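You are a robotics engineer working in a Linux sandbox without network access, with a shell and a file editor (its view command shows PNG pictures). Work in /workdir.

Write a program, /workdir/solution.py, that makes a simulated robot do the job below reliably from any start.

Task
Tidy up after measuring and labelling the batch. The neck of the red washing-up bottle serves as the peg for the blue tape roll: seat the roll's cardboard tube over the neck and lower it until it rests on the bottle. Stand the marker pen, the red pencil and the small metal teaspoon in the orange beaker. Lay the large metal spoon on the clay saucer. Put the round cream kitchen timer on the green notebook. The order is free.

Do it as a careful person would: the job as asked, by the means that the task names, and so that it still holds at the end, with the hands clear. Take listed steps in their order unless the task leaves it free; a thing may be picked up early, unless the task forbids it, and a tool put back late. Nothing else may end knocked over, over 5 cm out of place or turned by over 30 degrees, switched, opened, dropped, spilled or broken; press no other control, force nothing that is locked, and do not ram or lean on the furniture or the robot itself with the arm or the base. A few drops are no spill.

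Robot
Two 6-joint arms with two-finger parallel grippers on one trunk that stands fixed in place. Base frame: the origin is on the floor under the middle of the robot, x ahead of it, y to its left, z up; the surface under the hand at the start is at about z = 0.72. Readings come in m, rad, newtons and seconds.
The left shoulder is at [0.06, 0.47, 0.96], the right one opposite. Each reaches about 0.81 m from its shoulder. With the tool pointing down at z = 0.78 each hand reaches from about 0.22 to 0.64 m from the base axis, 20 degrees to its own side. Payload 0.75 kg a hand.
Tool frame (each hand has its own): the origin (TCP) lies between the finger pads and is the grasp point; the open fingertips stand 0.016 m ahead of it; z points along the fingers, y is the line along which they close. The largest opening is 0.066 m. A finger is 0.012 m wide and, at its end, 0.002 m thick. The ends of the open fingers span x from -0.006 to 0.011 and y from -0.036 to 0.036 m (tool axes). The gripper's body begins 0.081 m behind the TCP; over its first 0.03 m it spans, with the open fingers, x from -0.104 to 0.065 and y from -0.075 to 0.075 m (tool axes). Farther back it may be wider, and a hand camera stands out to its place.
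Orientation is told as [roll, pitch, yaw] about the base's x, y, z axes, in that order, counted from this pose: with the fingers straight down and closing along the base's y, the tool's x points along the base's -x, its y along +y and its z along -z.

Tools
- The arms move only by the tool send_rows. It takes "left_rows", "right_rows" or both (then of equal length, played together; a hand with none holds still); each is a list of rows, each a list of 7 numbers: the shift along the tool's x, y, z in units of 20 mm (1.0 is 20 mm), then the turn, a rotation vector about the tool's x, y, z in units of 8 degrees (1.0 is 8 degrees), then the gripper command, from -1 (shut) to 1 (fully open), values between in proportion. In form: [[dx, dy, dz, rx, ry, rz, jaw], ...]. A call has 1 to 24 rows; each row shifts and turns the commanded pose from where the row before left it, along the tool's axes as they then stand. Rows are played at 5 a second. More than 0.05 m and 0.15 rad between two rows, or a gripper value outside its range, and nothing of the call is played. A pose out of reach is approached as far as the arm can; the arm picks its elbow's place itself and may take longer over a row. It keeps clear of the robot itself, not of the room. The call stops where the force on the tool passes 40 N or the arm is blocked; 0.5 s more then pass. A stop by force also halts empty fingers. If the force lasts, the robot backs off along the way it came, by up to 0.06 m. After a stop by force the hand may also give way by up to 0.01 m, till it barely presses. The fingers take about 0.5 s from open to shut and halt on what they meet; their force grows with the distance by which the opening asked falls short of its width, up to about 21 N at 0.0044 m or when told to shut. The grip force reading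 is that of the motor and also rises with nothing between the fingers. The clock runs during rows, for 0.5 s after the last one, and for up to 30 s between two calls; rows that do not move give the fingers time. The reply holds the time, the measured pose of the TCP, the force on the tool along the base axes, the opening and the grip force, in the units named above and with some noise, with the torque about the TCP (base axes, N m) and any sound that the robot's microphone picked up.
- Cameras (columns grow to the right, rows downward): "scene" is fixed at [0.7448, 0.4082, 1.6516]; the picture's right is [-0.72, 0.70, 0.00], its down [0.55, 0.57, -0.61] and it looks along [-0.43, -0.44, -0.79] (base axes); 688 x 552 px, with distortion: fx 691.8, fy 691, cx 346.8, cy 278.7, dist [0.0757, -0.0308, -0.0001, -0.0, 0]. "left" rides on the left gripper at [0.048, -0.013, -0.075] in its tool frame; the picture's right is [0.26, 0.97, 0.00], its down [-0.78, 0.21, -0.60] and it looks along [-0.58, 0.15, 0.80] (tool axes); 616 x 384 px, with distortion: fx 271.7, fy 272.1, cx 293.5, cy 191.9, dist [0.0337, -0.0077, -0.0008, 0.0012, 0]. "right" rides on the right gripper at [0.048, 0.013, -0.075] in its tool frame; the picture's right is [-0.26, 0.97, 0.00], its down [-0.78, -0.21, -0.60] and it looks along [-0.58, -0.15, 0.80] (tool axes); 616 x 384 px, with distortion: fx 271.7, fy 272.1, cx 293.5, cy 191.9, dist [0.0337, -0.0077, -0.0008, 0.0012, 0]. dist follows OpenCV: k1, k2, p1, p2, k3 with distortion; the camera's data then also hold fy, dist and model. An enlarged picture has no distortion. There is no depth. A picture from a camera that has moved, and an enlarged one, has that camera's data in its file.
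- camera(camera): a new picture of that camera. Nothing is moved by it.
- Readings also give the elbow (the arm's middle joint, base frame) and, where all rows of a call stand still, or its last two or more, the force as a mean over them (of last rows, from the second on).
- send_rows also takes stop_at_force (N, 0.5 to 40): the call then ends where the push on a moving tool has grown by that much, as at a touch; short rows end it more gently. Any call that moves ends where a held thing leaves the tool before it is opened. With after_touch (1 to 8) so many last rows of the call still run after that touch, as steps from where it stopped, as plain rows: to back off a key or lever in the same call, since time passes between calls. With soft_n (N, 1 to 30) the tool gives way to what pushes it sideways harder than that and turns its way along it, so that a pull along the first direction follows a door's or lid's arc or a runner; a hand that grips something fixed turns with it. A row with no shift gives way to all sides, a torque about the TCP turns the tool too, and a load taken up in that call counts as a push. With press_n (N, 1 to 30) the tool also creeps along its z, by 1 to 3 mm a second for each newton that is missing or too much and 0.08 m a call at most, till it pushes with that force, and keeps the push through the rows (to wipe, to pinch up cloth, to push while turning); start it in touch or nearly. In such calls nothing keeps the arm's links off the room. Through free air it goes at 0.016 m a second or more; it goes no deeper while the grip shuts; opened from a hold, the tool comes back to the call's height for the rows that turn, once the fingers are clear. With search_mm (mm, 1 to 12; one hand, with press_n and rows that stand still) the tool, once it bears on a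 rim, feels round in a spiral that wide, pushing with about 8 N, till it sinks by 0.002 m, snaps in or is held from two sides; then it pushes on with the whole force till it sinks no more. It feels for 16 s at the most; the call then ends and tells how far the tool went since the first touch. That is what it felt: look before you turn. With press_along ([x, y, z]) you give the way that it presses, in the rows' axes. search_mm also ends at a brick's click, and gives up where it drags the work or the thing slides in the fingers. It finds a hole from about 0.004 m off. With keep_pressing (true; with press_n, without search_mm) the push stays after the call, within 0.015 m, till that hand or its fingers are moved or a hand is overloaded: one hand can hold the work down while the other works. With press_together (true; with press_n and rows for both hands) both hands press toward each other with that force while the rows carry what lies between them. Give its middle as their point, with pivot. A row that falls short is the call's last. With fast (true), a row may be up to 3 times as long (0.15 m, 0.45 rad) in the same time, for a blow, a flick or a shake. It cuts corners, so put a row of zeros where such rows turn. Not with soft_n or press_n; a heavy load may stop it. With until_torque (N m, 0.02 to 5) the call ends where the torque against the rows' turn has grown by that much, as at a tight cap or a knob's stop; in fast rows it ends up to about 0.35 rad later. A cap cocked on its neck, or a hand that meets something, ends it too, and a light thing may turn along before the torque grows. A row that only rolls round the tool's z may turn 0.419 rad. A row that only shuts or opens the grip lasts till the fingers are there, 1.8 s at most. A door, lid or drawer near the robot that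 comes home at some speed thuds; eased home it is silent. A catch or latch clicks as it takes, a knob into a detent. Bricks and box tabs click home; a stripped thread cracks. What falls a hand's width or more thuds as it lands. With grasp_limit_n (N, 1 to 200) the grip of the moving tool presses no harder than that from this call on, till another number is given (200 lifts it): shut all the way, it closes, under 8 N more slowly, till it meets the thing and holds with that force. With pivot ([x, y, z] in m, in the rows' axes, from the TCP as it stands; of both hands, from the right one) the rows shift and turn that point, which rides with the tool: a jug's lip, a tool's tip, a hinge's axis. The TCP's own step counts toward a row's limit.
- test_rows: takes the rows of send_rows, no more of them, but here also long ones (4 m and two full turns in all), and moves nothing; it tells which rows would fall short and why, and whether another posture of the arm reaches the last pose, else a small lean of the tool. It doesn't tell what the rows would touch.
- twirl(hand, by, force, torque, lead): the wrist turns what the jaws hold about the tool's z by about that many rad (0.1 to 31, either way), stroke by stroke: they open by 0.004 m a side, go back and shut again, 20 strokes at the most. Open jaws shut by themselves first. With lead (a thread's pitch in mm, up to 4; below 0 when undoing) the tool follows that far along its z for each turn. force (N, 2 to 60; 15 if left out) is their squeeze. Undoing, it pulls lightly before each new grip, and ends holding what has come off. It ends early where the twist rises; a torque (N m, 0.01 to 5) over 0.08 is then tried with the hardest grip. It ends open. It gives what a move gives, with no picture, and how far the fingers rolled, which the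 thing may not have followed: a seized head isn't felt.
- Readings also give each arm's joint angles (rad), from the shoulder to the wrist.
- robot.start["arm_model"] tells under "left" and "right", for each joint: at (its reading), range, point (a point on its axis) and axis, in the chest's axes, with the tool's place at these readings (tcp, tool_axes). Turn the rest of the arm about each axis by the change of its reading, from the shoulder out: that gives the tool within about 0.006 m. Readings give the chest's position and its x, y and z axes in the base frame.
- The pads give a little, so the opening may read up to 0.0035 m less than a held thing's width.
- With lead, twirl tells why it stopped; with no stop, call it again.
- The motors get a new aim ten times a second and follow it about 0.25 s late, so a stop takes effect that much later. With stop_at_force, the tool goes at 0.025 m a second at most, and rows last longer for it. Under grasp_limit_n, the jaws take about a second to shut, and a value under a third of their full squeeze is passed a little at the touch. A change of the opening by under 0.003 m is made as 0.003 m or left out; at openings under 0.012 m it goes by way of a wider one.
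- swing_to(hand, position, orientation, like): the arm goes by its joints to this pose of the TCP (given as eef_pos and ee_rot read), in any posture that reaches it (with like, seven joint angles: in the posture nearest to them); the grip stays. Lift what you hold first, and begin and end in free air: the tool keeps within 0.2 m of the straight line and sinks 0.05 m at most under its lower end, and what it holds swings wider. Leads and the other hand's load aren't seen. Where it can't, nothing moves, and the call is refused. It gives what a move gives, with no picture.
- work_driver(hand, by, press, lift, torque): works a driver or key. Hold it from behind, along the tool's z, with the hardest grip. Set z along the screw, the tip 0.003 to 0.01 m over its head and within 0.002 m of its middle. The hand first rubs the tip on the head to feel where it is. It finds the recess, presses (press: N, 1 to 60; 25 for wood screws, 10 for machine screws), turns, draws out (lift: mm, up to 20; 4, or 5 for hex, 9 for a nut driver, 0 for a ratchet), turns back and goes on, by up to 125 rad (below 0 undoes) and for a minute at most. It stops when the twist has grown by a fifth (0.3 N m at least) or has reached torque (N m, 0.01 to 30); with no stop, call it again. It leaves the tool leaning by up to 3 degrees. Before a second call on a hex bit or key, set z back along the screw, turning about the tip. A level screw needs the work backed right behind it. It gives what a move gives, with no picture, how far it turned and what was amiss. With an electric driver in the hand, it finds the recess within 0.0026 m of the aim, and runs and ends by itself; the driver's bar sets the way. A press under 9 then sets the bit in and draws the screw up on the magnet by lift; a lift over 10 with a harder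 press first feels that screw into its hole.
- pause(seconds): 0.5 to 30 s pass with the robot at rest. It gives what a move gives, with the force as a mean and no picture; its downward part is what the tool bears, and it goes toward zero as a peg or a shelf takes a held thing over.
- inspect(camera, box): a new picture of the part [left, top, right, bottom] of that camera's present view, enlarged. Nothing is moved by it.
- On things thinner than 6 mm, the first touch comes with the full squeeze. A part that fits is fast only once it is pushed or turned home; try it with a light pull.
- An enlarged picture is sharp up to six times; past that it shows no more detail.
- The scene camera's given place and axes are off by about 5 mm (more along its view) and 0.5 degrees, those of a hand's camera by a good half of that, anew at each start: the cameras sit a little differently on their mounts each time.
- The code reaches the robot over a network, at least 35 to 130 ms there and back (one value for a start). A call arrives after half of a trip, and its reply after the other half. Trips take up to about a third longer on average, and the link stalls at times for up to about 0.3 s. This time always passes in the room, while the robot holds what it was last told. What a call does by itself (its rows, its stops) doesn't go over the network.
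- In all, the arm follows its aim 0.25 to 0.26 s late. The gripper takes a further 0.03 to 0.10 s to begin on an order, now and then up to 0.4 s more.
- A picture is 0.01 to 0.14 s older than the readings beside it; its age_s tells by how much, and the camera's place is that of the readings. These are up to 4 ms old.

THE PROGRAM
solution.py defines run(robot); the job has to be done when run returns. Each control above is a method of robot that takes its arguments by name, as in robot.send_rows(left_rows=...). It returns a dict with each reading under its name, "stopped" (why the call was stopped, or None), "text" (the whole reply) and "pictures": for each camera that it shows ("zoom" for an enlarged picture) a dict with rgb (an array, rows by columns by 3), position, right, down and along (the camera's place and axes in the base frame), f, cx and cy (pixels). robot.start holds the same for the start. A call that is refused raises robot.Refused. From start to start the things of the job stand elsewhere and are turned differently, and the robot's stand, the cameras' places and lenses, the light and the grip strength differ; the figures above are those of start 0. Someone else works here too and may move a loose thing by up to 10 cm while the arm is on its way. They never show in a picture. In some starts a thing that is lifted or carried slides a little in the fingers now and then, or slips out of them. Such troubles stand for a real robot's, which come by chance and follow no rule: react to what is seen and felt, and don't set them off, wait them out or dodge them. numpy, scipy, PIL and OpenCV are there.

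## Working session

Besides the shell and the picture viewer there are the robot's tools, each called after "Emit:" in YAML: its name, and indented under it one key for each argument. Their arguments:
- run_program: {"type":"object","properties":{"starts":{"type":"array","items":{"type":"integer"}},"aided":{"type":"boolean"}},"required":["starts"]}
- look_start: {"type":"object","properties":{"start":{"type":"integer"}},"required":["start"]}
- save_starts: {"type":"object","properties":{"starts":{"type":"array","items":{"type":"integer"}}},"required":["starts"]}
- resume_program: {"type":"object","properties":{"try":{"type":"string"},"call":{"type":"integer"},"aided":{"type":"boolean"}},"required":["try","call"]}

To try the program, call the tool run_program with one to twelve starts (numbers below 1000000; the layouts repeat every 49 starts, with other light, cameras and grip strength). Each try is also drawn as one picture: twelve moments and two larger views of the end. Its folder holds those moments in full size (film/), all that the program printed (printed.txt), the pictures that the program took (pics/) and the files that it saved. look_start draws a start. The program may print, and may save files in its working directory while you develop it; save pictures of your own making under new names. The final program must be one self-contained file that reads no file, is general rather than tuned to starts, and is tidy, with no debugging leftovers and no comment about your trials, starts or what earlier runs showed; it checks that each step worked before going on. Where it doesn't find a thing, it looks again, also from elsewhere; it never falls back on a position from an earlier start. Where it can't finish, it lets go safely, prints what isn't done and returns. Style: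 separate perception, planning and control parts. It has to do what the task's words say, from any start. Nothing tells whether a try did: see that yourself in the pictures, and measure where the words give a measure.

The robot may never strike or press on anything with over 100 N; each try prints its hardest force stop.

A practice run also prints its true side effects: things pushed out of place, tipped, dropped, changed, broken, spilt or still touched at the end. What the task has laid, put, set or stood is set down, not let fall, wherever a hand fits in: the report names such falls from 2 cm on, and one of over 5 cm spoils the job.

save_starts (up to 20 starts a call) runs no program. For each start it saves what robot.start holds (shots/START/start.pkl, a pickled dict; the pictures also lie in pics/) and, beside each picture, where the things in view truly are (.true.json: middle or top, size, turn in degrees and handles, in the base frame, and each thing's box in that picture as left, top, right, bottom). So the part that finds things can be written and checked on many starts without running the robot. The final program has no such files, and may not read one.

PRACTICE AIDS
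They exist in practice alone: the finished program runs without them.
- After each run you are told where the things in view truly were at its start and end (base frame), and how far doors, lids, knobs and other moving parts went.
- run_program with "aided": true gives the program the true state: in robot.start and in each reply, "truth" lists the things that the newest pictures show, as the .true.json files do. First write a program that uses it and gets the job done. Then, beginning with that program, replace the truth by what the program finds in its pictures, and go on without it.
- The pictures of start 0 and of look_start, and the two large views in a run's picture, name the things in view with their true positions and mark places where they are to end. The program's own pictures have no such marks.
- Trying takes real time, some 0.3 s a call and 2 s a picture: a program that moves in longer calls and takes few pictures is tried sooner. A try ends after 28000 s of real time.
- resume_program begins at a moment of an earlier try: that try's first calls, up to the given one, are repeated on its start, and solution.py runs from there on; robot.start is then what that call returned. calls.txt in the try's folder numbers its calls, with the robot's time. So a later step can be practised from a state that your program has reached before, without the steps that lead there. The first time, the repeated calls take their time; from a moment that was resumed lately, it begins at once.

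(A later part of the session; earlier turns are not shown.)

```bash
cd /workdir && cat src/p0_head.py src/p1_kin.py src/p2_view.py
```

```text
"""Tidy the table: tape roll on the bottle, pens and teaspoon in the beaker, spoon on the saucer, timer on the notebook."""
from copy import copy
from dataclasses import dataclass, field, replace
from itertools import product

import cv2
import numpy as np
from scipy.optimize import least_squares
from scipy.sparse.csgraph import dijkstra
from scipy.spatial.transform import Rotation

TABLE = 0.72
SIDES = ("left", "right")
EX, EY, UP = np.eye(3)
DOWN = np.diag([-1.0, 1.0, -1.0])


class Trouble(Exception):
    """A step did not work out; the job looks again and retries."""


class Stopped(Trouble):
    """The robot ended a move early."""


# ======================================================================================
# Geometry
# ======================================================================================

def turn(axis, angle):
    """Rotation matrices about the x (0), y (1) or z (2) axis for any array of angles."""
    angle = np.asarray(angle, float)
    i, j = (axis + 1) % 3, (axis + 2) % 3
    R = np.zeros(angle.shape + (3, 3))
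    R[..., axis, axis] = 1
    R[..., i, i] = R[..., j, j] = np.cos(angle)
    R[..., j, i] = np.sin(angle)
    R[..., i, j] = -np.sin(angle)
    return R


def from_rotvec(v):
    return Rotation.from_rotvec(v).as_matrix()


def to_rotvec(R):
    return Rotation.from_matrix(R).as_rotvec()


def wrap(angle):
    return (angle + np.pi) % (2 * np.pi) - np.pi


def norm(v):
    return np.linalg.norm(v, axis=-1)


def unit(v):
    return v / np.maximum(norm(v), 1e-12)[..., None]


def bearing(v):
    return np.arctan2(v[..., 1], v[..., 0])


def pose(R, p):
    """Homogeneous 4 x 4 poses from rotations and positions (broadcast)."""
    R, p = np.asarray(R, float), np.asarray(p, float)
    T = np.zeros(np.broadcast_shapes(R.shape[:-2], p.shape[:-1]) + (4, 4))
    T[..., :3, :3], T[..., :3, 3], T[..., 3, 3] = R, p, 1
    return T


def shift(p):
    return pose(np.eye(3), p)


def inverse(T):
    Rt = np.swapaxes(T[..., :3, :3], -1, -2)
    return pose(Rt, -(Rt @ T[..., :3, 3:])[..., 0])


def apply(T, points):
    """Points (n, 3) carried by poses (..., 4, 4), giving (..., n, 3)."""
    return points @ np.swapaxes(T[..., :3, :3], -1, -2) + T[..., None, :3, 3]


def nudged(T, twist):
    """The pose turned about its own origin and shifted, both along the base axes."""
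    return pose(from_rotvec(twist[:3]) @ T[:3, :3], T[:3, 3] + twist[3:])


def twist_between(A, B):
    """The twist that nudges pose A into pose B."""
    spin = to_rotvec(B[..., :3, :3] @ np.swapaxes(A[..., :3, :3], -1, -2))
    return np.concatenate([spin, B[..., :3, 3] - A[..., :3, 3]], -1)


def tool_axes(heading, lean, spin=0.0):
    """Tool axes that lean from straight down toward a heading, spun about the fingers."""
    return turn(2, heading) @ turn(1, -np.asarray(lean, float)) @ DOWN @ turn(2, spin)


def combinations(*values):
    """Every combination of the given values, as one flat array for each of them."""
    return [g.ravel() for g in np.meshgrid(*values, indexing="ij")]


def level_vector(length, angle):
    return np.stack(np.broadcast_arrays(length * np.cos(angle), length * np.sin(angle), 0.0), -1)


def circle(count):
    return level_vector(1.0, np.linspace(0, 2 * np.pi, count, endpoint=False))


def prism(at, low, high, radius, hole=0.0, half=(0.0, 0.0), yaw=0.0, skin=0.0):
    """An upright solid: a rectangle grown by a radius, hollow out to the radius of its hole, with a skin all round."""
    return [at[0], at[1], yaw, half[0], half[1], radius, hole or -1.0, skin, low, high]


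def as_prisms(balls):
    return [prism((x, y), z, z, 0.0, skin=radius) for x, y, z, radius in balls]


def carried(T, balls):
    """Balls (x, y, z, radius) carried by poses (..., 4, 4)."""
    centres = apply(T, balls[:, :3])
    return np.concatenate([centres, np.broadcast_to(balls[:, 3:], centres.shape[:-1] + (1,))], -1)


def distance_to(prisms, points):
    """Signed distance from points (..., 3) to the nearest prism, up to 0.12 m."""
    nearest = np.full(points.shape[:-1], 0.12, np.float32)
    x, y, z = (np.ascontiguousarray(points[..., k], np.float32) for k in range(3))
    first, last = np.array([[v.min(initial=9), v.max(initial=-9)] for v in (x, y, z)]).T
    for px, py, yaw, half_x, half_y, radius, hole, skin, low, high in np.float32(prisms):
        beside = np.maximum(first - [px, py, high], [px, py, low] - last) - skin
        if max(beside[:2].max() - radius - half_x - half_y, beside[2]) > 0.12:
            continue
        dx, dy = x - px, y - py
        if half_x or half_y:
            c, s = np.cos(yaw), np.sin(yaw)
            dx, dy = np.maximum(np.abs(c * dx + s * dy) - half_x, 0), np.maximum(np.abs(c * dy - s * dx) - half_y, 0)
        out = np.sqrt(dx * dx + dy * dy)
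        side, up = np.maximum(out - radius, hole - out), np.maximum(low - z, z - high)
        outside = np.sqrt(np.maximum(side, 0) ** 2 + np.maximum(up, 0) ** 2)
        np.minimum(nearest, outside + np.minimum(np.maximum(side, up), 0) - skin, out=nearest)
    return nearest


def corners_of(prisms):
    """Points round the top and bottom edges of prisms."""
    points, ring = [], circle(24)
    for x, y, yaw, half_x, half_y, radius, _, skin, low, high in prisms:
        edge = (ring * (radius + skin) + np.sign(ring + 1e-9) * [half_x, half_y, 0]) @ turn(2, yaw).T
        points += [edge + [x, y, low - skin], edge + [x, y, high + skin]]
    return np.vstack(points)


def placed(prisms, T):
    """Prisms given in a thing's own frame, with the thing at pose T."""
    prisms = np.array(prisms, float)
    centres = apply(T, np.c_[prisms[:, :2], prisms[:, 8:].mean(1)])
    prisms[:, 8:] += (centres[:, 2] - prisms[:, 8:].mean(1))[:, None]
    prisms[:, :2], prisms[:, 2] = centres[:, :2], prisms[:, 2] + bearing(T[:3, 0])
    return prisms.tolist()

# ======================================================================================
# Robot model
# ======================================================================================

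FULL_OPENING = 0.066
TIP = 0.016


class Kinematics:
    """One arm. The errors hold joint offsets, base shift and tilt, link lengths, sag and the camera's mount."""

    UPPER, FORE, TOOL = np.array([0.0595, 0.0, 0.3]), 0.3, 0.1997
    LOW = np.array([-1.9, -1.6, 0.42, -2.98, -1.7, -2.98])
    HIGH = np.array([1.9, 1.17, 2.9, 2.98, 2.1, 2.98])
    ERROR_COUNT = 23

    def __init__(self, shoulder, errors=None):
        e = np.zeros(self.ERROR_COUNT) if errors is None else errors
        self.shoulder = np.asarray(shoulder, float)
        self.offsets = e[:6]
        self.base = pose(from_rotvec([e[9], e[10], 0]), self.shoulder + e[6:9])
        self.upper = self.UPPER * (1 + e[11] / norm(self.UPPER))
        self.fore = self.FORE + e[12]
        self.give = e[13:17]
        self.mount = e[17:23]

    def sag(self, q):
        """Extra bend of the joints under the arm's own weight."""
        upper, fore = np.sin(q[..., 1] + 0.2), np.sin(q[..., 1] + q[..., 2])
        along = np.cos(q[..., 1] + q[..., 2])
        hand = fore * np.cos(q[..., 4]) + along * np.sin(q[..., 4]) * np.cos(q[..., 3])
        roll = -fore * np.sin(q[..., 4]) * np.sin(q[..., 3])
        pitch = fore * np.cos(q[..., 4]) * np.cos(q[..., 3]) + along * np.sin(q[..., 4])
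        elbow = fore + 0.2 * hand
        bend = np.zeros(q.shape)
        bend[..., 1:5] = np.stack([1.6 * upper + elbow, elbow, roll, pitch], -1) * self.give
        return bend

    def chain(self, q):
        """Elbow, wrist and tool pose for joint readings (..., 6)."""
        q = np.asarray(q, float) + self.offsets
        q = q + self.sag(q)
        R = self.base[:3, :3] @ turn(2, q[..., 0]) @ turn(1, q[..., 1])
        elbow = self.base[:3, 3] + R @ self.upper
        R = R @ turn(1, q[..., 2])
        wrist = elbow + R[..., 2] * self.fore
        R = R @ turn(2, q[..., 3]) @ turn(1, q[..., 4]) @ turn(2, q[..., 5])
        return elbow, wrist, pose(R, wrist + R[..., 2] * self.TOOL)

    def forward(self, q):
        return self.chain(q)[2]

    def solve(self, T):
        """Both wrist postures (..., 2, 6) that reach the poses; out of reach gives an overstretched elbow."""
        T = inverse(self.base) @ T
        w = T[..., :3, 3] - T[..., :3, 2] * self.TOOL
        out, a, b = np.hypot(w[..., 0], w[..., 1]), norm(self.upper), self.fore
        stretch = (norm(w) ** 2 - a * a - b * b) / (2 * a * b)
        bend = np.arccos(np.clip(stretch, -1, 1)) - np.clip(stretch - 1, 0, 2)
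        crank = np.arctan2(self.upper[0], self.upper[2])
        q0 = np.arctan2(w[..., 1], w[..., 0])
        q1 = np.arctan2(out, w[..., 2]) - np.arctan2(b * np.sin(bend), a + b * np.cos(bend)) - crank
        q2 = bend + crank
        M = np.swapaxes(turn(2, q0) @ turn(1, q1 + q2), -1, -2) @ T[..., :3, :3]
        q3, q5 = np.arctan2(M[..., 1, 2], M[..., 0, 2]), np.arctan2(M[..., 2, 1], -M[..., 2, 0])
        q4 = np.arccos(np.clip(M[..., 2, 2], -1, 1))
        q = np.stack([np.stack([q0, q1, q2, q3, q4, q5], -1),
                      np.stack([q0, q1, q2, q3 + np.pi, -q4, q5 + np.pi], -1)], -2)
        return wrap(q - self.sag(q) - self.offsets)

    def solve_near(self, T, near):
        """The posture next to a given one that reaches the pose, counted on from it without jumps."""
        step = wrap(self.solve(T) - np.asarray(near)[..., None, :])
        best = np.abs(step).sum(-1).argmin(-1)
        return near + np.take_along_axis(step, best[..., None, None], -2)[..., 0, :]

    def margin(self, q):
        """How far the joints are from their limits (rad); below zero is out of reach."""
        return np.minimum(q - self.LOW, self.HIGH - q).min(-1)

    def jacobian(self, q):
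        T = self.forward(np.vstack([q, q + 1e-4 * np.eye(6)]))
        return np.array([twist_between(T[0], B) for B in T[1:]]).T / 1e-4


def hand_balls(side, opening):
    """Balls (x, y, z, radius) in the tool frame that cover the fingers, and those for the rest of the hand."""
    fingers = []
    for back, sign in product((0.002, 0.009, 0.018, 0.029, 0.042, 0.056, 0.07), (-1, 1)):
        radius = min(0.001 + 0.17 * back, 0.011)
        half_width = 0.0053 + 0.31 * back - radius
        y = sign * (opening / 2 + 0.085 * back + radius)
        fingers += [(0.002 + k * half_width, y, TIP - back, radius) for k in (-1, 0, 1)]
    body = [(x, y, -0.091, 0.017) for x in (-0.011, 0.011) for y in np.linspace(-0.064, 0.064, 7)]
    body += [(0.051, -0.013 if side == "left" else 0.013, -0.084, 0.016), (0.03, 0, -0.09, 0.014),
             (-0.008, 0, -0.115, 0.036), (-0.05, 0, -0.122, 0.02), (-0.075, 0, -0.12, 0.027),
             (-0.092, -0.01, -0.108, 0.021), (-0.092, 0.01, -0.108, 0.021),
             (0, 0, -0.155, 0.04), (0, 0, -0.2, 0.038)]
    return np.array(fingers), np.array(body)



# ======================================================================================
# Perception: cameras
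# ======================================================================================

def told_pose(picture):
    """A camera's pose as its picture reports it."""
    axes = np.array([picture["right"], picture["down"], picture["along"]], float).T
    return pose(Rotation.from_matrix(axes).as_matrix(), picture["position"])


def meet_plane(T, rays, z):
    """Where rays, given in the frame of a camera with pose T, meet a level plane."""
    d = rays @ T[:3, :3].T
    return T[:3, 3] + d * ((z - T[2, 3]) / np.minimum(d[..., 2], -1e-3))[..., None]


class View:
    """A picture with its lens, the best known pose of its camera and how far out each pixel sees."""

    def __init__(self, picture, T, source=("scene", None)):
        self.rgb, self.T, self.source = picture["rgb"], T, source
        self.focal = np.array([picture["f"], picture.get("fy", picture["f"])])
        self.centre = np.array([picture["cx"], picture["cy"]])
        self.lens = np.array(picture.get("dist", np.zeros(5)), float)
        self.size = np.array(self.rgb.shape[1::-1])
        self.tones = cv2.GaussianBlur(np.log(self.rgb.astype(np.float32) + 12), (0, 0), 0.7)
        self.range = np.where((self.rgb[..., 0] > 0) | ("dist" in picture), 9, 0).astype(np.float32)

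    @property
    def eye(self):
        return self.T[:3, 3]

    def project(self, points):
        """Pixels of points in the base frame; what is behind or far beside the camera lands outside."""
        x, y, z = np.float32(self.T[:3, :3].T) @ (np.float32(points).reshape(-1, 3) - np.float32(self.eye)).T
        ahead = z > 0.3 * np.sqrt(x * x + y * y)
        z[~ahead] = 1
        x, y = x / z, y / z
        if self.lens.any():
            k1, k2, p1, p2 = self.lens[:4].tolist()
            r2 = np.minimum(x * x + y * y, 3)
            gain = 1 + r2 * (k1 + k2 * r2) + 2 * p1 * y + 2 * p2 * x
            x, y = x * gain + p2 * r2, y * gain + p1 * r2
        pixels = np.stack([v * float(f) + float(c) for v, f, c in zip((x, y), self.focal, self.centre)], -1)
        pixels[~ahead] = -1e3
        return pixels.reshape(points.shape[:-1] + (2,))

    def rays(self, pixels):
        """Unit directions in the base frame through pixels (n, 2)."""
        flat = cv2.undistortPoints(((pixels - self.centre) / self.focal)[:, None], np.eye(3), self.lens)[:, 0]
        return unit(np.c_[flat, np.ones(len(flat))]) @ self.T[:3, :3].T

    def hide(self, balls):
        """Mask what these balls (x, y, z, radius) cover."""
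        offset = balls[:, :3] - self.eye
        apart = norm(offset) > balls[:, 3] + 0.01
        spread = np.arcsin(balls[apart, 3] / norm(offset[apart])) + 4 / self.focal[0]
        columns, rows = np.meshgrid(*(np.arange(2, n, 4) for n in self.size))
        rays = np.float32(self.rays(np.c_[columns.ravel(), rows.ravel()]))
        free = (rays @ np.float32(unit(offset[apart]).T) < np.float32(np.cos(spread))).all(1).reshape(rows.shape)
        self.range *= cv2.resize(free.astype(np.uint8), tuple(self.size), interpolation=cv2.INTER_NEAREST)

    def cover(self, points):
        """The pixels within the outline of a convex solid, given by its outer points."""
        pixels, cover = self.project(points), np.zeros(self.range.shape, np.uint8)
        if (pixels[:, 0] > -999).all():
            cv2.fillConvexPoly(cover, cv2.convexHull(np.int32(pixels)), 1)
        return cover

    def blocked_by(self, solids, mouth=None):
        """This view without what lies in or behind some solids, save what shows through a mouth."""
        view = copy(self)
        view.range = self.range.copy()
        for points in solids:
            cover = self.cover(points) if mouth is None else self.cover(points) & ~self.cover(mouth)
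            left, top, width, height = cv2.boundingRect(cover)
            part = np.s_[top:top + height, left:left + width]
            np.minimum(view.range[part], norm(points[:, :2] - self.eye[:2]).min(), out=view.range[part], where=cover[part] > 0)
        return view

    def sample(self, image, points):
        """An image of this view read at points (..., 3), and whether each point can be seen."""
        shape = points.shape[:-1]
        pixels = self.project(points).reshape(-1, 2)
        padded = np.pad(pixels, ((0, -len(pixels) % 1024), (0, 0))).reshape(-1, 1024, 2)
        values = cv2.remap(image, padded, None, cv2.INTER_LINEAR, borderMode=cv2.BORDER_REPLICATE)
        limit = cv2.remap(self.range, padded, None, cv2.INTER_NEAREST).ravel()[:len(pixels)].reshape(shape)
        values = values.reshape((-1,) + image.shape[2:])[:len(pixels)]
        out = np.hypot(points[..., 0] - float(self.eye[0]), points[..., 1] - float(self.eye[1]))
        return values.reshape(shape + image.shape[2:]), out < limit

    def sees(self, points):
        return self.sample(self.range, points)[1]


def stitched(pictures):
    """One picture from overlapping enlarged parts of a camera's view, brought to one scale and one exposure."""
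    focal = pictures[0]["f"]
    scales = [focal / p["f"] for p in pictures]
    centres = [np.multiply([p["cx"], p["cy"]], s) for p, s in zip(pictures, scales)]
    centre = np.max(centres, axis=0)
    size = np.max([centre - c + np.multiply(p["rgb"].shape[1::-1], s) for p, c, s in zip(pictures, centres, scales)], 0)
    canvas = np.zeros((int(size[1]), int(size[0]), 3), np.float32)
    for picture, own_centre, scale in zip(pictures, centres, scales):
        part = cv2.warpAffine(np.maximum(picture["rgb"], 1), np.c_[np.eye(2) * scale, centre - own_centre],
                              canvas.shape[1::-1], np.zeros(canvas.shape, np.uint8), cv2.INTER_LINEAR, cv2.BORDER_TRANSPARENT)
        covered = part[..., 0] > 0
        shared = covered & (canvas[..., 0] > 0)
        gain = canvas[shared].mean(0) / part[shared].mean(0) if shared.sum() > 500 else 1.0
        canvas[covered] = part[covered] * gain
    return dict(pictures[0], rgb=canvas, cx=centre[0], cy=centre[1])


def raster(low, high, step, z=TABLE):
    """Points (rows, columns, 3) on a level plane."""
    x, y = np.meshgrid(*(np.arange(a, b, step) for a, b in zip(low, high)), indexing="ij")
    return np.dstack([x, y, np.full(x.shape, z)])


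def blur(image, seen, sigma):
    """Gaussian mean over the pixels that are seen."""
    mask = seen.astype(np.float32)
    share = np.maximum(cv2.GaussianBlur(mask, (0, 0), sigma), 1e-3)
    if image.ndim == 3:
        mask, share = mask[..., None], share[..., None]
    return cv2.GaussianBlur(image.astype(np.float32) * mask, (0, 0), sigma) / share


# ======================================================================================
# Perception: where the hands truly are
# ======================================================================================

class GrainMap:
    """The table's wood grain as the scene camera sees it. Hand pictures are matched against it."""

    HALF, STEP = 16, 0.001

    def __init__(self, view):
        self.camera = view.T
        self.points = raster((0.14, -0.7), (0.84, 0.5), self.STEP)
        colour, seen = view.sample(view.rgb, self.points)
        self.seen = seen & (self.points[..., 0] > 0.19) & self.woody(colour)
        self.grain = self.texture(colour, self.seen)
        self.rays = apply(inverse(self.camera), self.points)

    @staticmethod
    def woody(colour):
        colour = colour.astype(np.float32)
        wood = (colour.max(2) > 45) & (colour[..., 0] >= colour[..., 1] - 8) & (colour[..., 0] > colour[..., 2] + 3)
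        return cv2.erode(wood.astype(np.uint8), np.ones((3, 3), np.uint8)) > 0

    @staticmethod
    def texture(colour, seen):
        level = np.log(colour[..., 1].astype(np.float32) + colour[..., 2] + 20)
        detail = blur(level, seen, 1.0) - blur(level, seen, 3.5)
        return (detail / np.sqrt(blur(detail ** 2, seen, 6) + 1e-5) * seen).astype(np.float32)

    def match(self, view, scene, reach):
        """Rays of the hand's camera and of the scene camera to patches of grain that both show."""
        points = meet_plane(scene, self.rays, TABLE)
        colour, seen = view.sample(view.rgb, points)
        height = view.eye[2] - TABLE
        seen &= self.woody(colour) & (norm(points[..., :2] - view.eye[:2]) < max(2.0 * height, 0.25))
        grain, half, span = self.texture(colour, seen), self.HALF, self.HALF + reach
        usable = cv2.blur((seen & self.seen).astype(np.float32), (2 * half, 2 * half)) > 0.72
        spots = np.argwhere(usable[span:-span:8, span:-span:8]) * 8 + span
        own, other = [], []
        for i, j in spots[::len(spots) // 500 + 1]:
            fit = cv2.matchTemplate(self.grain[i - span:i + span + 1, j - span:j + span + 1],
                                    grain[i - half:i + half + 1, j - half:j + half + 1], cv2.TM_CCOEFF_NORMED)
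            a, b = np.unravel_index(fit.argmax(), fit.shape)
            if fit[a, b] > 0.45 and 0 < min(a, b) and max(a, b) < 2 * reach:
                peak = [a - reach + summit(fit[a - 1:a + 2, b]), b - reach + summit(fit[a, b - 1:b + 2]), 0]
                own.append(points[i, j])
                other.append(self.points[i, j] + np.multiply(peak, self.STEP))
        return (apply(inverse(view.T), np.reshape(own, (-1, 3))), apply(inverse(self.camera), np.reshape(other, (-1, 3))))

    def leave_out(self, points):
        """Do not match where a thing with these outer points covers the table."""
        cells = (meet_plane(self.camera, apply(inverse(self.camera), points), TABLE) - self.points[0, 0]) / self.STEP
        cover = cv2.fillConvexPoly(np.zeros(self.seen.shape, np.uint8), cv2.convexHull(np.ascontiguousarray(cells[:, [1, 0]], np.int32)), 1)
        self.seen &= cv2.dilate(cover, np.ones((9, 9), np.uint8)) == 0
        self.grain *= self.seen

    def register(self, view, scene, doubt, least):
        """Matched rays, if the least number agree on one pose of the hand's camera. Doubt is its error in m."""
        start, twist, doubt = view.T, np.zeros(6), max(doubt, 0.004)
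        spread = np.r_[[doubt * 2.5] * 3, [doubt * 0.6] * 3]
        chance = np.random.default_rng(0)
        for reach in [r for r in (40, 24) if doubt > r / 4000] + [12, 5, 4]:
            own, other = self.match(view, scene, reach)
            if len(own) < 12:
                view.T = start
                return None
            goal = meet_plane(scene, other, TABLE)

            def misses(x):
                return (meet_plane(nudged(start, x), own, TABLE) - goal)[:, :2] / 0.0005

            if reach > 10:
                miss = misses(twist)
                slope = np.stack([misses(twist + d) - miss for d in np.diag(spread) * 0.01], -1) * 100
                picks = chance.integers(len(own), size=(300, 3))
                A = slope[picks].reshape(-1, 6, 6)
                At = np.swapaxes(A, 1, 2)
                steps = -np.linalg.solve(At @ A + np.eye(6), At @ miss[picks].reshape(-1, 6, 1))[..., 0]
                agree = (norm(miss + np.einsum("nij,kj->kni", slope, steps)) < 5).sum(1)
                twist = twist + steps[agree.argmax()] * spread
            twist = least_squares(lambda x: np.r_[misses(x).ravel(), x / spread], twist,
                                  x_scale=spread, loss="cauchy", f_scale=2).x
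            view.T = nudged(start, twist)
        good = np.flatnonzero(norm(misses(twist)) < 2)
        if len(good) < max(least, 0.35 * len(own)):
            view.T = start
            return None
        good = good[::max(5, len(good) // 60)]
        return own[good], other[good]


def summit(three):
    """Offset of the top of the parabola through three samples."""
    bend = three[0] + three[2] - 2 * three[1]
    return (three[0] - three[2]) / (2 * bend) if bend < -1e-9 else 0.0


class Calibration:
    """Fits the errors of both arms and of the scene camera to all matched hand pictures at once."""

    SCENE_SPREAD = np.r_[[0.006] * 3, [0.005] * 3]
    ARM_SPREAD = np.r_[0.018, 0.008, 0.008, 0.05, 0.03, 0.045, [0.0035] * 3, [0.005] * 2, [0.0015] * 2,
                       [0.004] * 4, [0.004] * 3, [0.0035] * 3]
    LOOSE = np.r_[[0.0015] * 3, [0.0004] * 3]
    MATCH_NOISE = 0.0007

    def __init__(self, scene, shoulders, mounts):
        self.told_scene, self.shoulders, self.mounts = scene, shoulders, mounts
        self.spread = np.r_[self.SCENE_SPREAD, self.ARM_SPREAD, self.ARM_SPREAD]
        self.errors = np.zeros(len(self.spread))
        self.covariance = np.diag(self.spread ** 2)
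        self.sightings = []

    def columns(self, side):
        return 6 + SIDES.index(side) * Kinematics.ERROR_COUNT + np.arange(Kinematics.ERROR_COUNT)

    @property
    def scene(self):
        return nudged(self.told_scene, self.errors[:6])

    def model(self, side):
        return Kinematics(self.shoulders[side], self.errors[self.columns(side)])

    def camera(self, side, q, change=0.0):
        if side == "scene":
            return self.scene
        model = Kinematics(self.shoulders[side], self.errors[self.columns(side)] + change)
        return model.forward(q) @ nudged(self.mounts[side], model.mount)

    def camera_slope(self, side, q):
        """How the pose of a hand's camera moves (n, 6) with each error of its arm, for postures (n, 6)."""
        T = self.camera(side, q)
        moved = [self.camera(side, q, d) for d in 1e-5 * np.eye(Kinematics.ERROR_COUNT)]
        return np.stack([twist_between(T, M) for M in moved], -1) / 1e-5

    def doubt(self, side, q):
        """How far (m) a hand's camera may be from where it is thought to be, for one posture or many."""
        slope = np.zeros(q.shape[:-1] + (6, len(self.errors)))
        slope[..., self.columns(side)] = self.camera_slope(side, q)
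        reach = self.camera(side, q)[..., :3, 3] - self.scene[:3, 3]
        slope[..., 2, 2] = slope[..., 3, 3] = slope[..., 4, 4] = -1
        slope[..., 3, 2], slope[..., 4, 2] = reach[..., 1], -reach[..., 0]
        variance = np.einsum("...ij,jk,...ik->...i", slope, self.covariance, slope)
        return np.sqrt(variance @ np.r_[[0.25 ** 2] * 3, [1.0] * 3])

    def add(self, side, q, own, other):
        self.sightings.append((side, q, own, other))
        for trusted in (1, 1, 0, 0):
            self.improve(trusted)

    def improve(self, trusted=0):
        """One Gauss-Newton step. Each picture may be slightly off on its own, and stray ones count less."""
        normal, gradient = np.diag(self.spread ** -2.0), self.errors / self.spread ** 2
        for side in SIDES:
            mine = [s for s in self.sightings if s[0] == side]
            if not mine:
                continue
            q = np.array([s[1] for s in mine])
            for n, (T, slope, (_, _, own, other)) in enumerate(zip(self.camera(side, q), self.camera_slope(side, q), mine)):
                here, by_hand = self.footprint(T, own)
                there, by_scene = self.footprint(self.scene, other)
                J = np.zeros((len(here), len(self.errors)))
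                J[:, :6], J[:, self.columns(side)] = -by_scene, by_hand @ slope
                loose = by_hand * self.LOOSE
                weight = np.linalg.inv(self.MATCH_NOISE ** 2 * np.eye(len(here)) + loose @ loose.T)
                if n < len(mine) - trusted:
                    weight /= max(1.0, norm(loose.T @ weight @ (here - there)) / 4) ** 2
                normal += J.T @ weight @ J
                gradient += J.T @ weight @ (here - there)
        self.covariance = np.linalg.inv(normal)
        self.errors = self.errors - self.covariance @ gradient

    @staticmethod
    def footprint(T, rays):
        """Where rays meet the table (flat x, y pairs), and how that moves with the camera's pose."""
        at = [meet_plane(nudged(T, d), rays, TABLE)[:, :2].ravel() for d in np.vstack([np.zeros(6), 1e-6 * np.eye(6)])]
        return at[0], (np.array(at[1:]) - at[0]).T / 1e-6
```

```bash
cd /workdir && cat src/p3_find.py
```

```text
# ======================================================================================
# Perception: what the things look like
# ======================================================================================

BEAKER_FLOOR, BEAKER_RIM = 0.004, 0.115


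def colour(*ways):
    """One or two sets of weights on log red, green and blue, either of which rises by about 1.5 onto a thing."""
    return np.array([ways[0], ways[-1]], float)


BLUE, GREEN, RED, ORANGE = colour([-1.5, 0, 1.5]), colour([-4, 4, 0]), colour([2.5, -2.5, 0]), colour([4, -1, -3])
PALE, DARK = colour([-2.5, 0, 3.3]), colour([-2.3, 0, 0])
METAL, CLAY, DUSTY = colour([-2.5, 0, 0], [-2, 0, 3]), colour([7, -7, 0], [2.5, 0, 0]), colour([-5, 8, 0])


def edges(at, tangent, tint, front=0.0, back=0.0, radius=0.0, span=0.0, slack=0.0):
    """Edge elements (n, 8, 3). Each shows while its front faces the eye and its back does not. With a radius it is
    the side of a rod, which a span flattens. Slack is how far the real edge may be from it."""
    sizes = np.multiply.outer(radius, EX) + np.multiply.outer(slack, EY)
    return np.stack(np.broadcast_arrays(at, tangent, *tint, front, back, span, sizes), 1).astype(np.float32)


def border(at, face, outward, tint, crease=False, slack=0.0):
    """The border of a face: a marking on it, or a crease that shows only against what lies behind."""
    return edges(at, np.cross(face, outward), tint, face, outward * crease, slack=slack)


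def rim(z, radius, tint, count=24, crease=False, slack=0.0):
    """A circle on an upward face."""
    return border(circle(count) * radius + UP * z, UP, circle(count), tint, crease, slack)


def band(z, radius, tint, toward, count=16, crease=False, slack=0.0):
    """A circle round an upright wall, where the colour ends toward the top (1) or the bottom (-1)."""
    return border(circle(count) * radius + UP * z, circle(count), UP * toward, tint, crease, slack)


def flanks(z, radius, tint, span=0.0, slack=0.0):
    """Both sides of an upright body, which may be wider along x."""
    return np.vstack([edges(np.outer(z, UP), UP * way, tint, radius=radius, span=np.multiply.outer(span, EX), slack=slack)
                      for way in (1, -1)])


def laid(elements, height):
    """Edges of an upright body after it is laid along the x axis at a height."""
    elements[:, [0, 1, 4, 5, 6]] = elements[:, [0, 1, 4, 5, 6]] @ turn(1, np.pi / 2).T
    elements[:, 0, 2] += height
    return elements


def spot(at, inner, outer, tint, count=8):
    """A patch of colour, told from a ring round it."""
    return edges(at + circle(count) * (inner + outer) / 2, np.cross(UP, circle(count)), tint, slack=(outer - inner) / 2)


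@dataclass(eq=False)
class Shape:
    """A thing in its own frame: origin on the table under its middle, x along its length."""

    outline: np.ndarray     # all its edges
    core: np.ndarray        # a few edges that look alike at every turn about the hub
    solids: list            # prisms that hold it
    hub: float = 0.0
    turns: float = 0.0      # the angle after which it looks the same again; 0 if it is round
    balls: np.ndarray = None
    rolls: bool = False     # whether it looks different when rolled about its length
    region: tuple = ((0.19, -0.68), (0.78, 0.48))

    @property
    def height(self):
        return max(solid[-1] for solid in self.solids)

    @property
    def width(self):
        return norm(corners_of(self.solids)[:, :2]).max()


def spoon_shape(scale):
    x, z, half = np.array([[-88, -75, -60, -40, -20, 0, 15, 28],
                           [2, 1.5, 3, 6, 10, 13.5, 16, 16.5],
                           [5.5, 5.7, 5.3, 4.6, 3.8, 3, 2.7, 2.9]]) * 0.001 * scale
    along = np.linspace(x[0], x[-1], 16)
    spine, width = np.c_[along, 0 * along, np.interp(along, x, z)], np.interp(along, x, half)
    ring, size = circle(24)[np.r_[:11, 14:24]], np.array([0.0298, 0.0195, 0]) * scale
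    bowl, across = np.array([0.0647, 0, 0.012]) * scale, np.cross(UP, unit(ring * size[[1, 0, 2]]))
    outline = [edges(spine, EX * way, METAL, radius=0.001, span=np.outer(width - 0.001, EY), slack=slack)
               for way in (1, -1) for slack in (0, 0.004)]
    outline += [edges(bowl + ring * size, across, METAL, UP), edges(bowl + ring * size, across, DARK, UP, slack=0.006)]
    outline += [edges(np.outer(np.linspace(-0.002, 0.002, 5), EY) + [-0.0945 * scale, 0, 0.002], -EY, METAL, slack=slack)
                for slack in (0, 0.002, 0.004)]
    balls = np.vstack([np.c_[spine, width], np.c_[bowl + ring[::2] * (size - [0.005, 0.005, 0]), [0.005] * 11],
                       np.r_[bowl - UP * 0.006 * scale, 0.006 * scale]])
    solids = [prism((-0.03 * scale, 0), 0, 0.017 * scale, 0.006 * scale, half=(0.06 * scale, 0)),
              prism(bowl, 0, 0.014 * scale, 0.02 * scale, half=(0.01 * scale, 0))]
    return Shape(np.vstack(outline), spot(bowl, 0.017 * scale, 0.034 * scale, METAL, 12), solids, bowl[0], 2 * np.pi, balls, rolls=True)


def stick_shape(half_length, radius, outline, hub, tint):
    along = np.linspace(radius - half_length, half_length - radius, 20)
    balls = np.c_[along, 0 * along, 0 * along + radius, 0 * along + radius]
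    return Shape(laid(np.vstack(outline), radius), spot([hub, 0, radius], 0, radius + 0.008, tint),
                 [prism((0, 0), 0, 2 * radius, radius, half=(half_length - radius, 0))], hub, 2 * np.pi, balls)


def marker_shape():
    ends = [part for z, way in ((-0.0675, -1), (0.0675, 1)) for part in (
        band(z, 0.008, DARK, way, 8, crease=True), border(circle(8) * 0.008 + UP * z, UP * way, circle(8), DARK, crease=True))]
    return stick_shape(0.0675, 0.009, [
        flanks(np.linspace(-0.055, 0.014, 10), 0.0087, PALE), flanks(np.r_[-0.064, np.linspace(0.022, 0.062, 7)], 0.0093, DARK),
        band(0.0185, 0.009, DARK, -1, 12), band(-0.06, 0.009, DARK, 1, 12), *ends], 0.043, DARK)


def pencil_shape():
    return stick_shape(0.086, 0.00375, [
        flanks(np.linspace(-0.06, 0.069, 16), 0.00375, RED), band(-0.063, 0.0035, RED, -1, 8), band(0.0725, 0.0035, RED, 1, 8),
        flanks(np.linspace(-0.084, -0.079, 3), 0.0035, colour(PALE[0], RED[0])), band(-0.077, 0.0035, RED, 1, 8)], 0.005, RED)


def bottle_shape():
    z = np.array([10, 25, 105, 115, 125, 135, 145, 160, 175, 188]) * 0.001
    wide = np.array([39, 39, 39, 39, 39, 37, 34, 27, 20, 15]) * 0.001
    deep = np.array([25, 25, 25, 25, 25, 23, 21, 18.5, 16.5, 14]) * 0.001
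    outline = [flanks(z, deep, RED, wide - deep, slack=0.002), flanks([0.197, 0.2, 0.204, 0.208], 0.015, PALE),
               band(0.195, 0.015, PALE, -1), rim(0.21, 0.015, PALE, 16, crease=True)]
    solids = [prism((0, 0), 0, top, deep[k], half=(wide[k] - deep[k], 0)) for k, top in enumerate(z[5:], 4)]
    solids += [prism((0, 0), 0, 0.21, 0.0155), prism((0, 0), 0, 0.225, 0.01)]
    core = [flanks(z[2:], (wide + deep)[2:] / 2, RED, slack=0.012), flanks([0.2, 0.207], 0.015, PALE, slack=0.008)]
    return Shape(np.vstack(outline), np.vstack(core), solids, turns=np.pi)


def notebook_shape():
    half, along = np.array([0.0745, 0.105, 0]), np.linspace(-0.9, 0.9, 12)[:, None]
    sides = [border((out + along * np.cross(UP, out)) * half + UP * 0.013, UP, out, GREEN, slack=slack)
             for out in (EX, EY, -EX, -EY) for slack in (0.003, 0.012)]
    return Shape(np.vstack(sides), spot(UP * 0.013, 0.066, 0.135, GREEN, 24), [prism((0, 0), 0, 0.013, 0.003, half=half)], turns=np.pi)


def round_shape(outline, solids, **more):
    outline = np.vstack(outline)
    return Shape(outline, outline[::2], solids, **more)


def all_shapes():
    """The things, in the order in which they are looked for: large and plain ones first."""
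    wall = np.linspace(0.01, 0.105, 10)
    return {
        "bottle": bottle_shape(),
        "vinegar": round_shape(
            [band(0.178, 0.093, BLUE, -1, 48, slack=0.006), band(0.247, 0.093, BLUE, 1, 48, slack=0.006),
             rim(0.39, 0.026, PALE, crease=True, slack=0.004), flanks([0.365, 0.375, 0.385], 0.026, PALE, slack=0.004)],
            [prism((0, 0), 0, 0.33, 0.096), prism((0, 0), 0, 0.36, 0.07), prism((0, 0), 0, 0.39, 0.03)],
            region=((0.64, -0.46), (0.86, -0.11))),
        "basin": round_shape(
            [rim(0.105, 0.16, BLUE * 2, 64, slack=0.008), rim(0.105, 0.13, PALE, 32, slack=0.045)],
            [prism((0, 0), 0, 0.11, 0.165), prism((0, 0), 0, 0.15, 0.12)], region=((0.6, -0.74), (0.82, -0.4))),
        "beaker": round_shape(
            [rim(0.115, 0.044, ORANGE, 32, crease=True), flanks(wall, 0.0355 + 0.074 * wall, ORANGE),
             band(0, 0.0355, ORANGE, -1, crease=True), rim(0.115, 0.0415, ORANGE, 24)],
            [prism((0, 0), 0, 0.06, 0.04, hole=0.033), prism((0, 0), 0.06, 0.115, 0.044, hole=0.039)]),
        "timer": round_shape(
            [rim(0.056, 0.029, PALE, 40, crease=True), spot(UP * 0.058, 0.018, 0.042, PALE, 16),
             flanks([0.037, 0.044, 0.051], 0.031, colour(PALE[0], DARK[0])),
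             band(0.035, 0.031, DARK, 1, 24), band(0.033, 0.031, DARK, -1, 24)],
            [prism((0, 0), 0, 0.06, 0.031)],
            balls=np.vstack([np.c_[circle(8) * 0.016 + UP * z, [0.015] * 8] for z in (0.015, 0.045)])),
        "tape": round_shape(
            [rim(0.025, 0.056, BLUE, 32, crease=True), rim(0.025, 0.041, -BLUE, 32), flanks([0.006, 0.019], 0.056, BLUE),
             band(0, 0.056, BLUE, -1, 32, crease=True)],
            [prism((0, 0), 0, 0.025, 0.056, hole=0.038)],
            balls=np.vstack([np.c_[circle(24) * 0.047 + UP * z, [0.009] * 24] for z in (0.007, 0.018)])),
        "saucer": round_shape(
            [rim(0.026, 0.075, CLAY, 48), rim(0.026, 0.075, CLAY, 24, slack=0.012), rim(0.006, 0.06, DUSTY, 24, crease=True)],
            [prism((0, 0), 0, 0.028, 0.075, hole=0.062)]),
        "notebook": notebook_shape(),
        "marker": marker_shape(),
        "pencil": pencil_shape(),
        "spoon": spoon_shape(1.0),
        "teaspoon": spoon_shape(0.741)}


# ======================================================================================
# Perception: finding things
# ======================================================================================

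CHANCE_FIT = 0.3
RELUCTANCE = 2.0        # evidence that it takes to believe in a shift of 1 m


def contrasts(view, elements, poses, gap):
    """For each pose and edge, how clearly (-1 to 1) the view shows that edge, and whether it could."""
    at, tangent, tint, other_tint, front, back, span, sizes = np.moveaxis(elements, 1, 0)
    poses = np.float32(poses)
    sight = np.float32(apply(inverse(poses), view.eye[None])) - at
    across = np.cross(tangent, sight)
    distance = np.sqrt(np.einsum("kni,kni->kn", across, across)) + np.float32(1e-6)
    across /= distance[..., None]
    radius = sizes[:, 0] + np.abs(along_each(across, span))
    shows = (along_each(sight, front) >= 0) & (along_each(sight, back) <= 0) & (distance > 1.3 * radius)
    radius /= np.sqrt(np.maximum(1 - (radius / distance) ** 2, 0.4))
    gap = np.maximum(np.maximum(sizes[:, 1], np.float32(gap)), distance * np.float32(1.2 / view.focal[0]))
    offsets = np.stack([np.where(radius > 0, np.maximum(radius - gap, 0), -gap), radius + gap])
    tones, seen = view.sample(view.tones, apply(poses, at + across * offsets[..., None]))
    step = tones[0] - tones[1]
    return np.tanh(np.maximum(along_each(step, tint), along_each(step, other_tint))), shows & seen[0] & seen[1]


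def along_each(vectors, directions):
    return np.einsum("kni,ni->kn", vectors, directions)


def evidence(views, elements, poses, gap):
    """How much better than by chance the views show the edges at each pose, and how much of them they could show.
    A view counts by its sharpness at that place."""
    total, shown = np.zeros((2, len(poses)))
    middles = apply(poses, np.float64(elements[:, 0].mean(0, keepdims=True)))[:, 0]
    extent = norm(np.ptp(elements[:, 0], axis=0)) / 2
    for view in views:
        pixel = norm(middles - view.eye) / view.focal[0]
        beside = np.abs(view.project(middles) - view.size / 2) - view.size / 2
        inside = np.flatnonzero(beside.max(1) < 1.5 * extent / pixel)
        for part in np.array_split(inside, len(inside) // 1500 + 1) if len(inside) else ():
            clear, seen = contrasts(view, elements, poses[part], gap)
            weight = 1.3 / (1 + (pixel[part] / max(0.001, 0.012 * extent)) ** 2)
            total[part] += weight * ((clear - CHANCE_FIT) * seen).mean(1)
            shown[part] += weight * seen.mean(1)
    return total, shown


@dataclass
class Sighting:
    T: np.ndarray
    evidence: float
    shown: float

    @property
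    def fit(self):
        """Mean clearness of the edges that could be seen; it is low where few could."""
        return self.evidence / max(self.shown, 0.35) + CHANCE_FIT


def displacement(shape, A, B):
    """How far the ends of a thing are apart between poses, on average."""
    ends = np.array([EX, -EX, EY, -EY])[:2 if shape.turns else 4] * shape.width
    return norm(apply(A, ends) - apply(B, ends)).mean(-1)


def polish(shape, views, T, moves, size=0.003):
    """Climb to the best fitting pose near T. Moves (n, 6) are the ways in which it may change, each about 1 m long."""
    steps = np.array([np.zeros(len(moves)), *np.eye(len(moves)), *-np.eye(len(moves)),
                      *np.random.default_rng(0).normal(0, 0.8, (8 * len(moves), len(moves)))]) @ moves
    start = T
    for scale in size * 0.5 ** np.arange(int(np.log2(size / 0.0003)) + 1):
        for _ in range(6):
            poses = T @ pose(from_rotvec(steps[:, :3] * scale), steps[:, 3:] * scale)
            total, shown = evidence(views, shape.outline, poses, max(scale, 0.0012))
            best = np.argmax(total - RELUCTANCE * displacement(shape, poses, start))
            T = poses[best]
            if best == 0:
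                break
    return Sighting(T, total[best], shown[best])


def free_moves(shape):
    """Shifts and turns in all ways."""
    return np.diag(np.r_[np.full(3, 1 / shape.width), np.ones(3)])


def level_moves(shape):
    return np.array([[0, 0, 0, 1, 0, 0], [0, 0, 0, 0, 1, 0], [0, 0, 1 / shape.width, 0, 0, 0]])[:3 if shape.turns else 2]


def best_of(values, count):
    return np.argsort(-values)[:count]


def likeliest(shape, views, poses, count=4):
    """A few distinct poses, out of many, that fit the views best."""
    if len(poses) > 3000:
        poses = poses[best_of(evidence(views, shape.outline[::3], poses, 0.004)[0], 2000)]
    poses, found = poses[best_of(evidence(views, shape.outline, poses, 0.003)[0], 2000)], []
    while len(poses) and len(found) < count:
        found.append(poses[0])
        marks = apply(poses, np.outer([-1, 1], EX if shape.turns else UP) * 0.05)
        poses = poses[norm(marks - marks[0]).max(1) > 0.012]
    return found


def level_poses(shape, views, spots):
    """Poses worth trying for a thing that stands or lies as usual, with its hub on one of the spots."""
    spots = spots[best_of(evidence(views, shape.core, shift(spots - EX * shape.hub), 0.004)[0], 600)]
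    yaws = np.arange(0, shape.turns + 1e-6, 0.06)
    return (pose(turn(2, yaws), spots[:, None]) @ shift(-EX * shape.hub)).reshape(-1, 4, 4)


def strongest(sightings):
    return max(sightings, key=lambda sighting: sighting.evidence)


def search(shape, leading, views, spots):
    """The best sighting of a thing on a level. The leading views propose and all views judge."""
    starts = likeliest(shape, leading, level_poses(shape, leading, spots))
    best = strongest(polish(shape, views, T, level_moves(shape)) for T in starts)
    if shape.turns > np.pi:
        return strongest([best, polish(shape, views, best.T @ pose(turn(2, np.pi), 2 * shape.hub * EX), level_moves(shape))])
    return best


def search_in_hand(shape, views, tool, hold):
    """The best sighting of a held thing, which may have slid or swung between the pads."""
    pads = shift([0.0025, 0, 0.012])
    swing, across, along = combinations(np.arange(-0.9, 0.9, 0.03), np.arange(-0.009, 0.01, 0.003), np.arange(-0.03, 0.031, 0.003))
    lengthwise = unit(hold[:3, 0] * [1, 0, 1]) if shape.turns else EX
    slides = np.outer(along, lengthwise) + np.outer(across, np.cross(EY, lengthwise))
    poses = tool @ pads @ pose(turn(1, swing), np.zeros(3)) @ shift(slides) @ inverse(pads) @ hold
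    axes, centre = hold[:3, :3], (inverse(hold) @ pads)[:3, 3]
    moves = np.vstack([np.c_[np.zeros((3, 3)), axes * [[1], [0.5], [1]]], np.r_[axes[1], np.cross(centre, axes[1])] / (2 * shape.width)])
    kept = polish(shape, views, tool @ hold, moves)
    other = strongest(polish(shape, views, T, moves) for T in likeliest(shape, views, poses, 3))
    return other if other.fit > max(kept.fit + 0.08, 0.5) else kept


def search_in_beaker(shape, views, beaker, expected):
    """The best sighting of a stick that leans in the beaker, with the same end down as expected."""
    radius, half_length = shape.balls[:, 3].min(), np.abs(shape.balls[:, 0]).max() + shape.balls[0, 3]
    rolls = np.arange(0, 6.2, 0.7) if shape.rolls else [0.0]
    top, turned, out, roll = combinations(np.arange(0, 6.28, 0.07), np.arange(-2.4, 2.5, 0.3), [0.5, 1.0], rolls)
    feet = -level_vector(out * (0.0325 - shape.balls[-1, 3]), top + turned) + UP * (BEAKER_FLOOR + 0.002)
    along = unit(level_vector(0.0405 - 1.1 * radius, top) + UP * BEAKER_RIM - feet)
    x = along * np.sign(expected[2, 0])
    y = unit(np.cross(UP, x) + 1e-6)
    axes = np.stack([x, y, np.cross(x, y)], -1) @ turn(0, roll)
    poses = beaker @ pose(axes, feet + along * half_length) @ shift(-UP * radius)
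    return strongest(polish(shape, views, T, free_moves(shape), 0.0015) for T in likeliest(shape, views, poses, 3))
```

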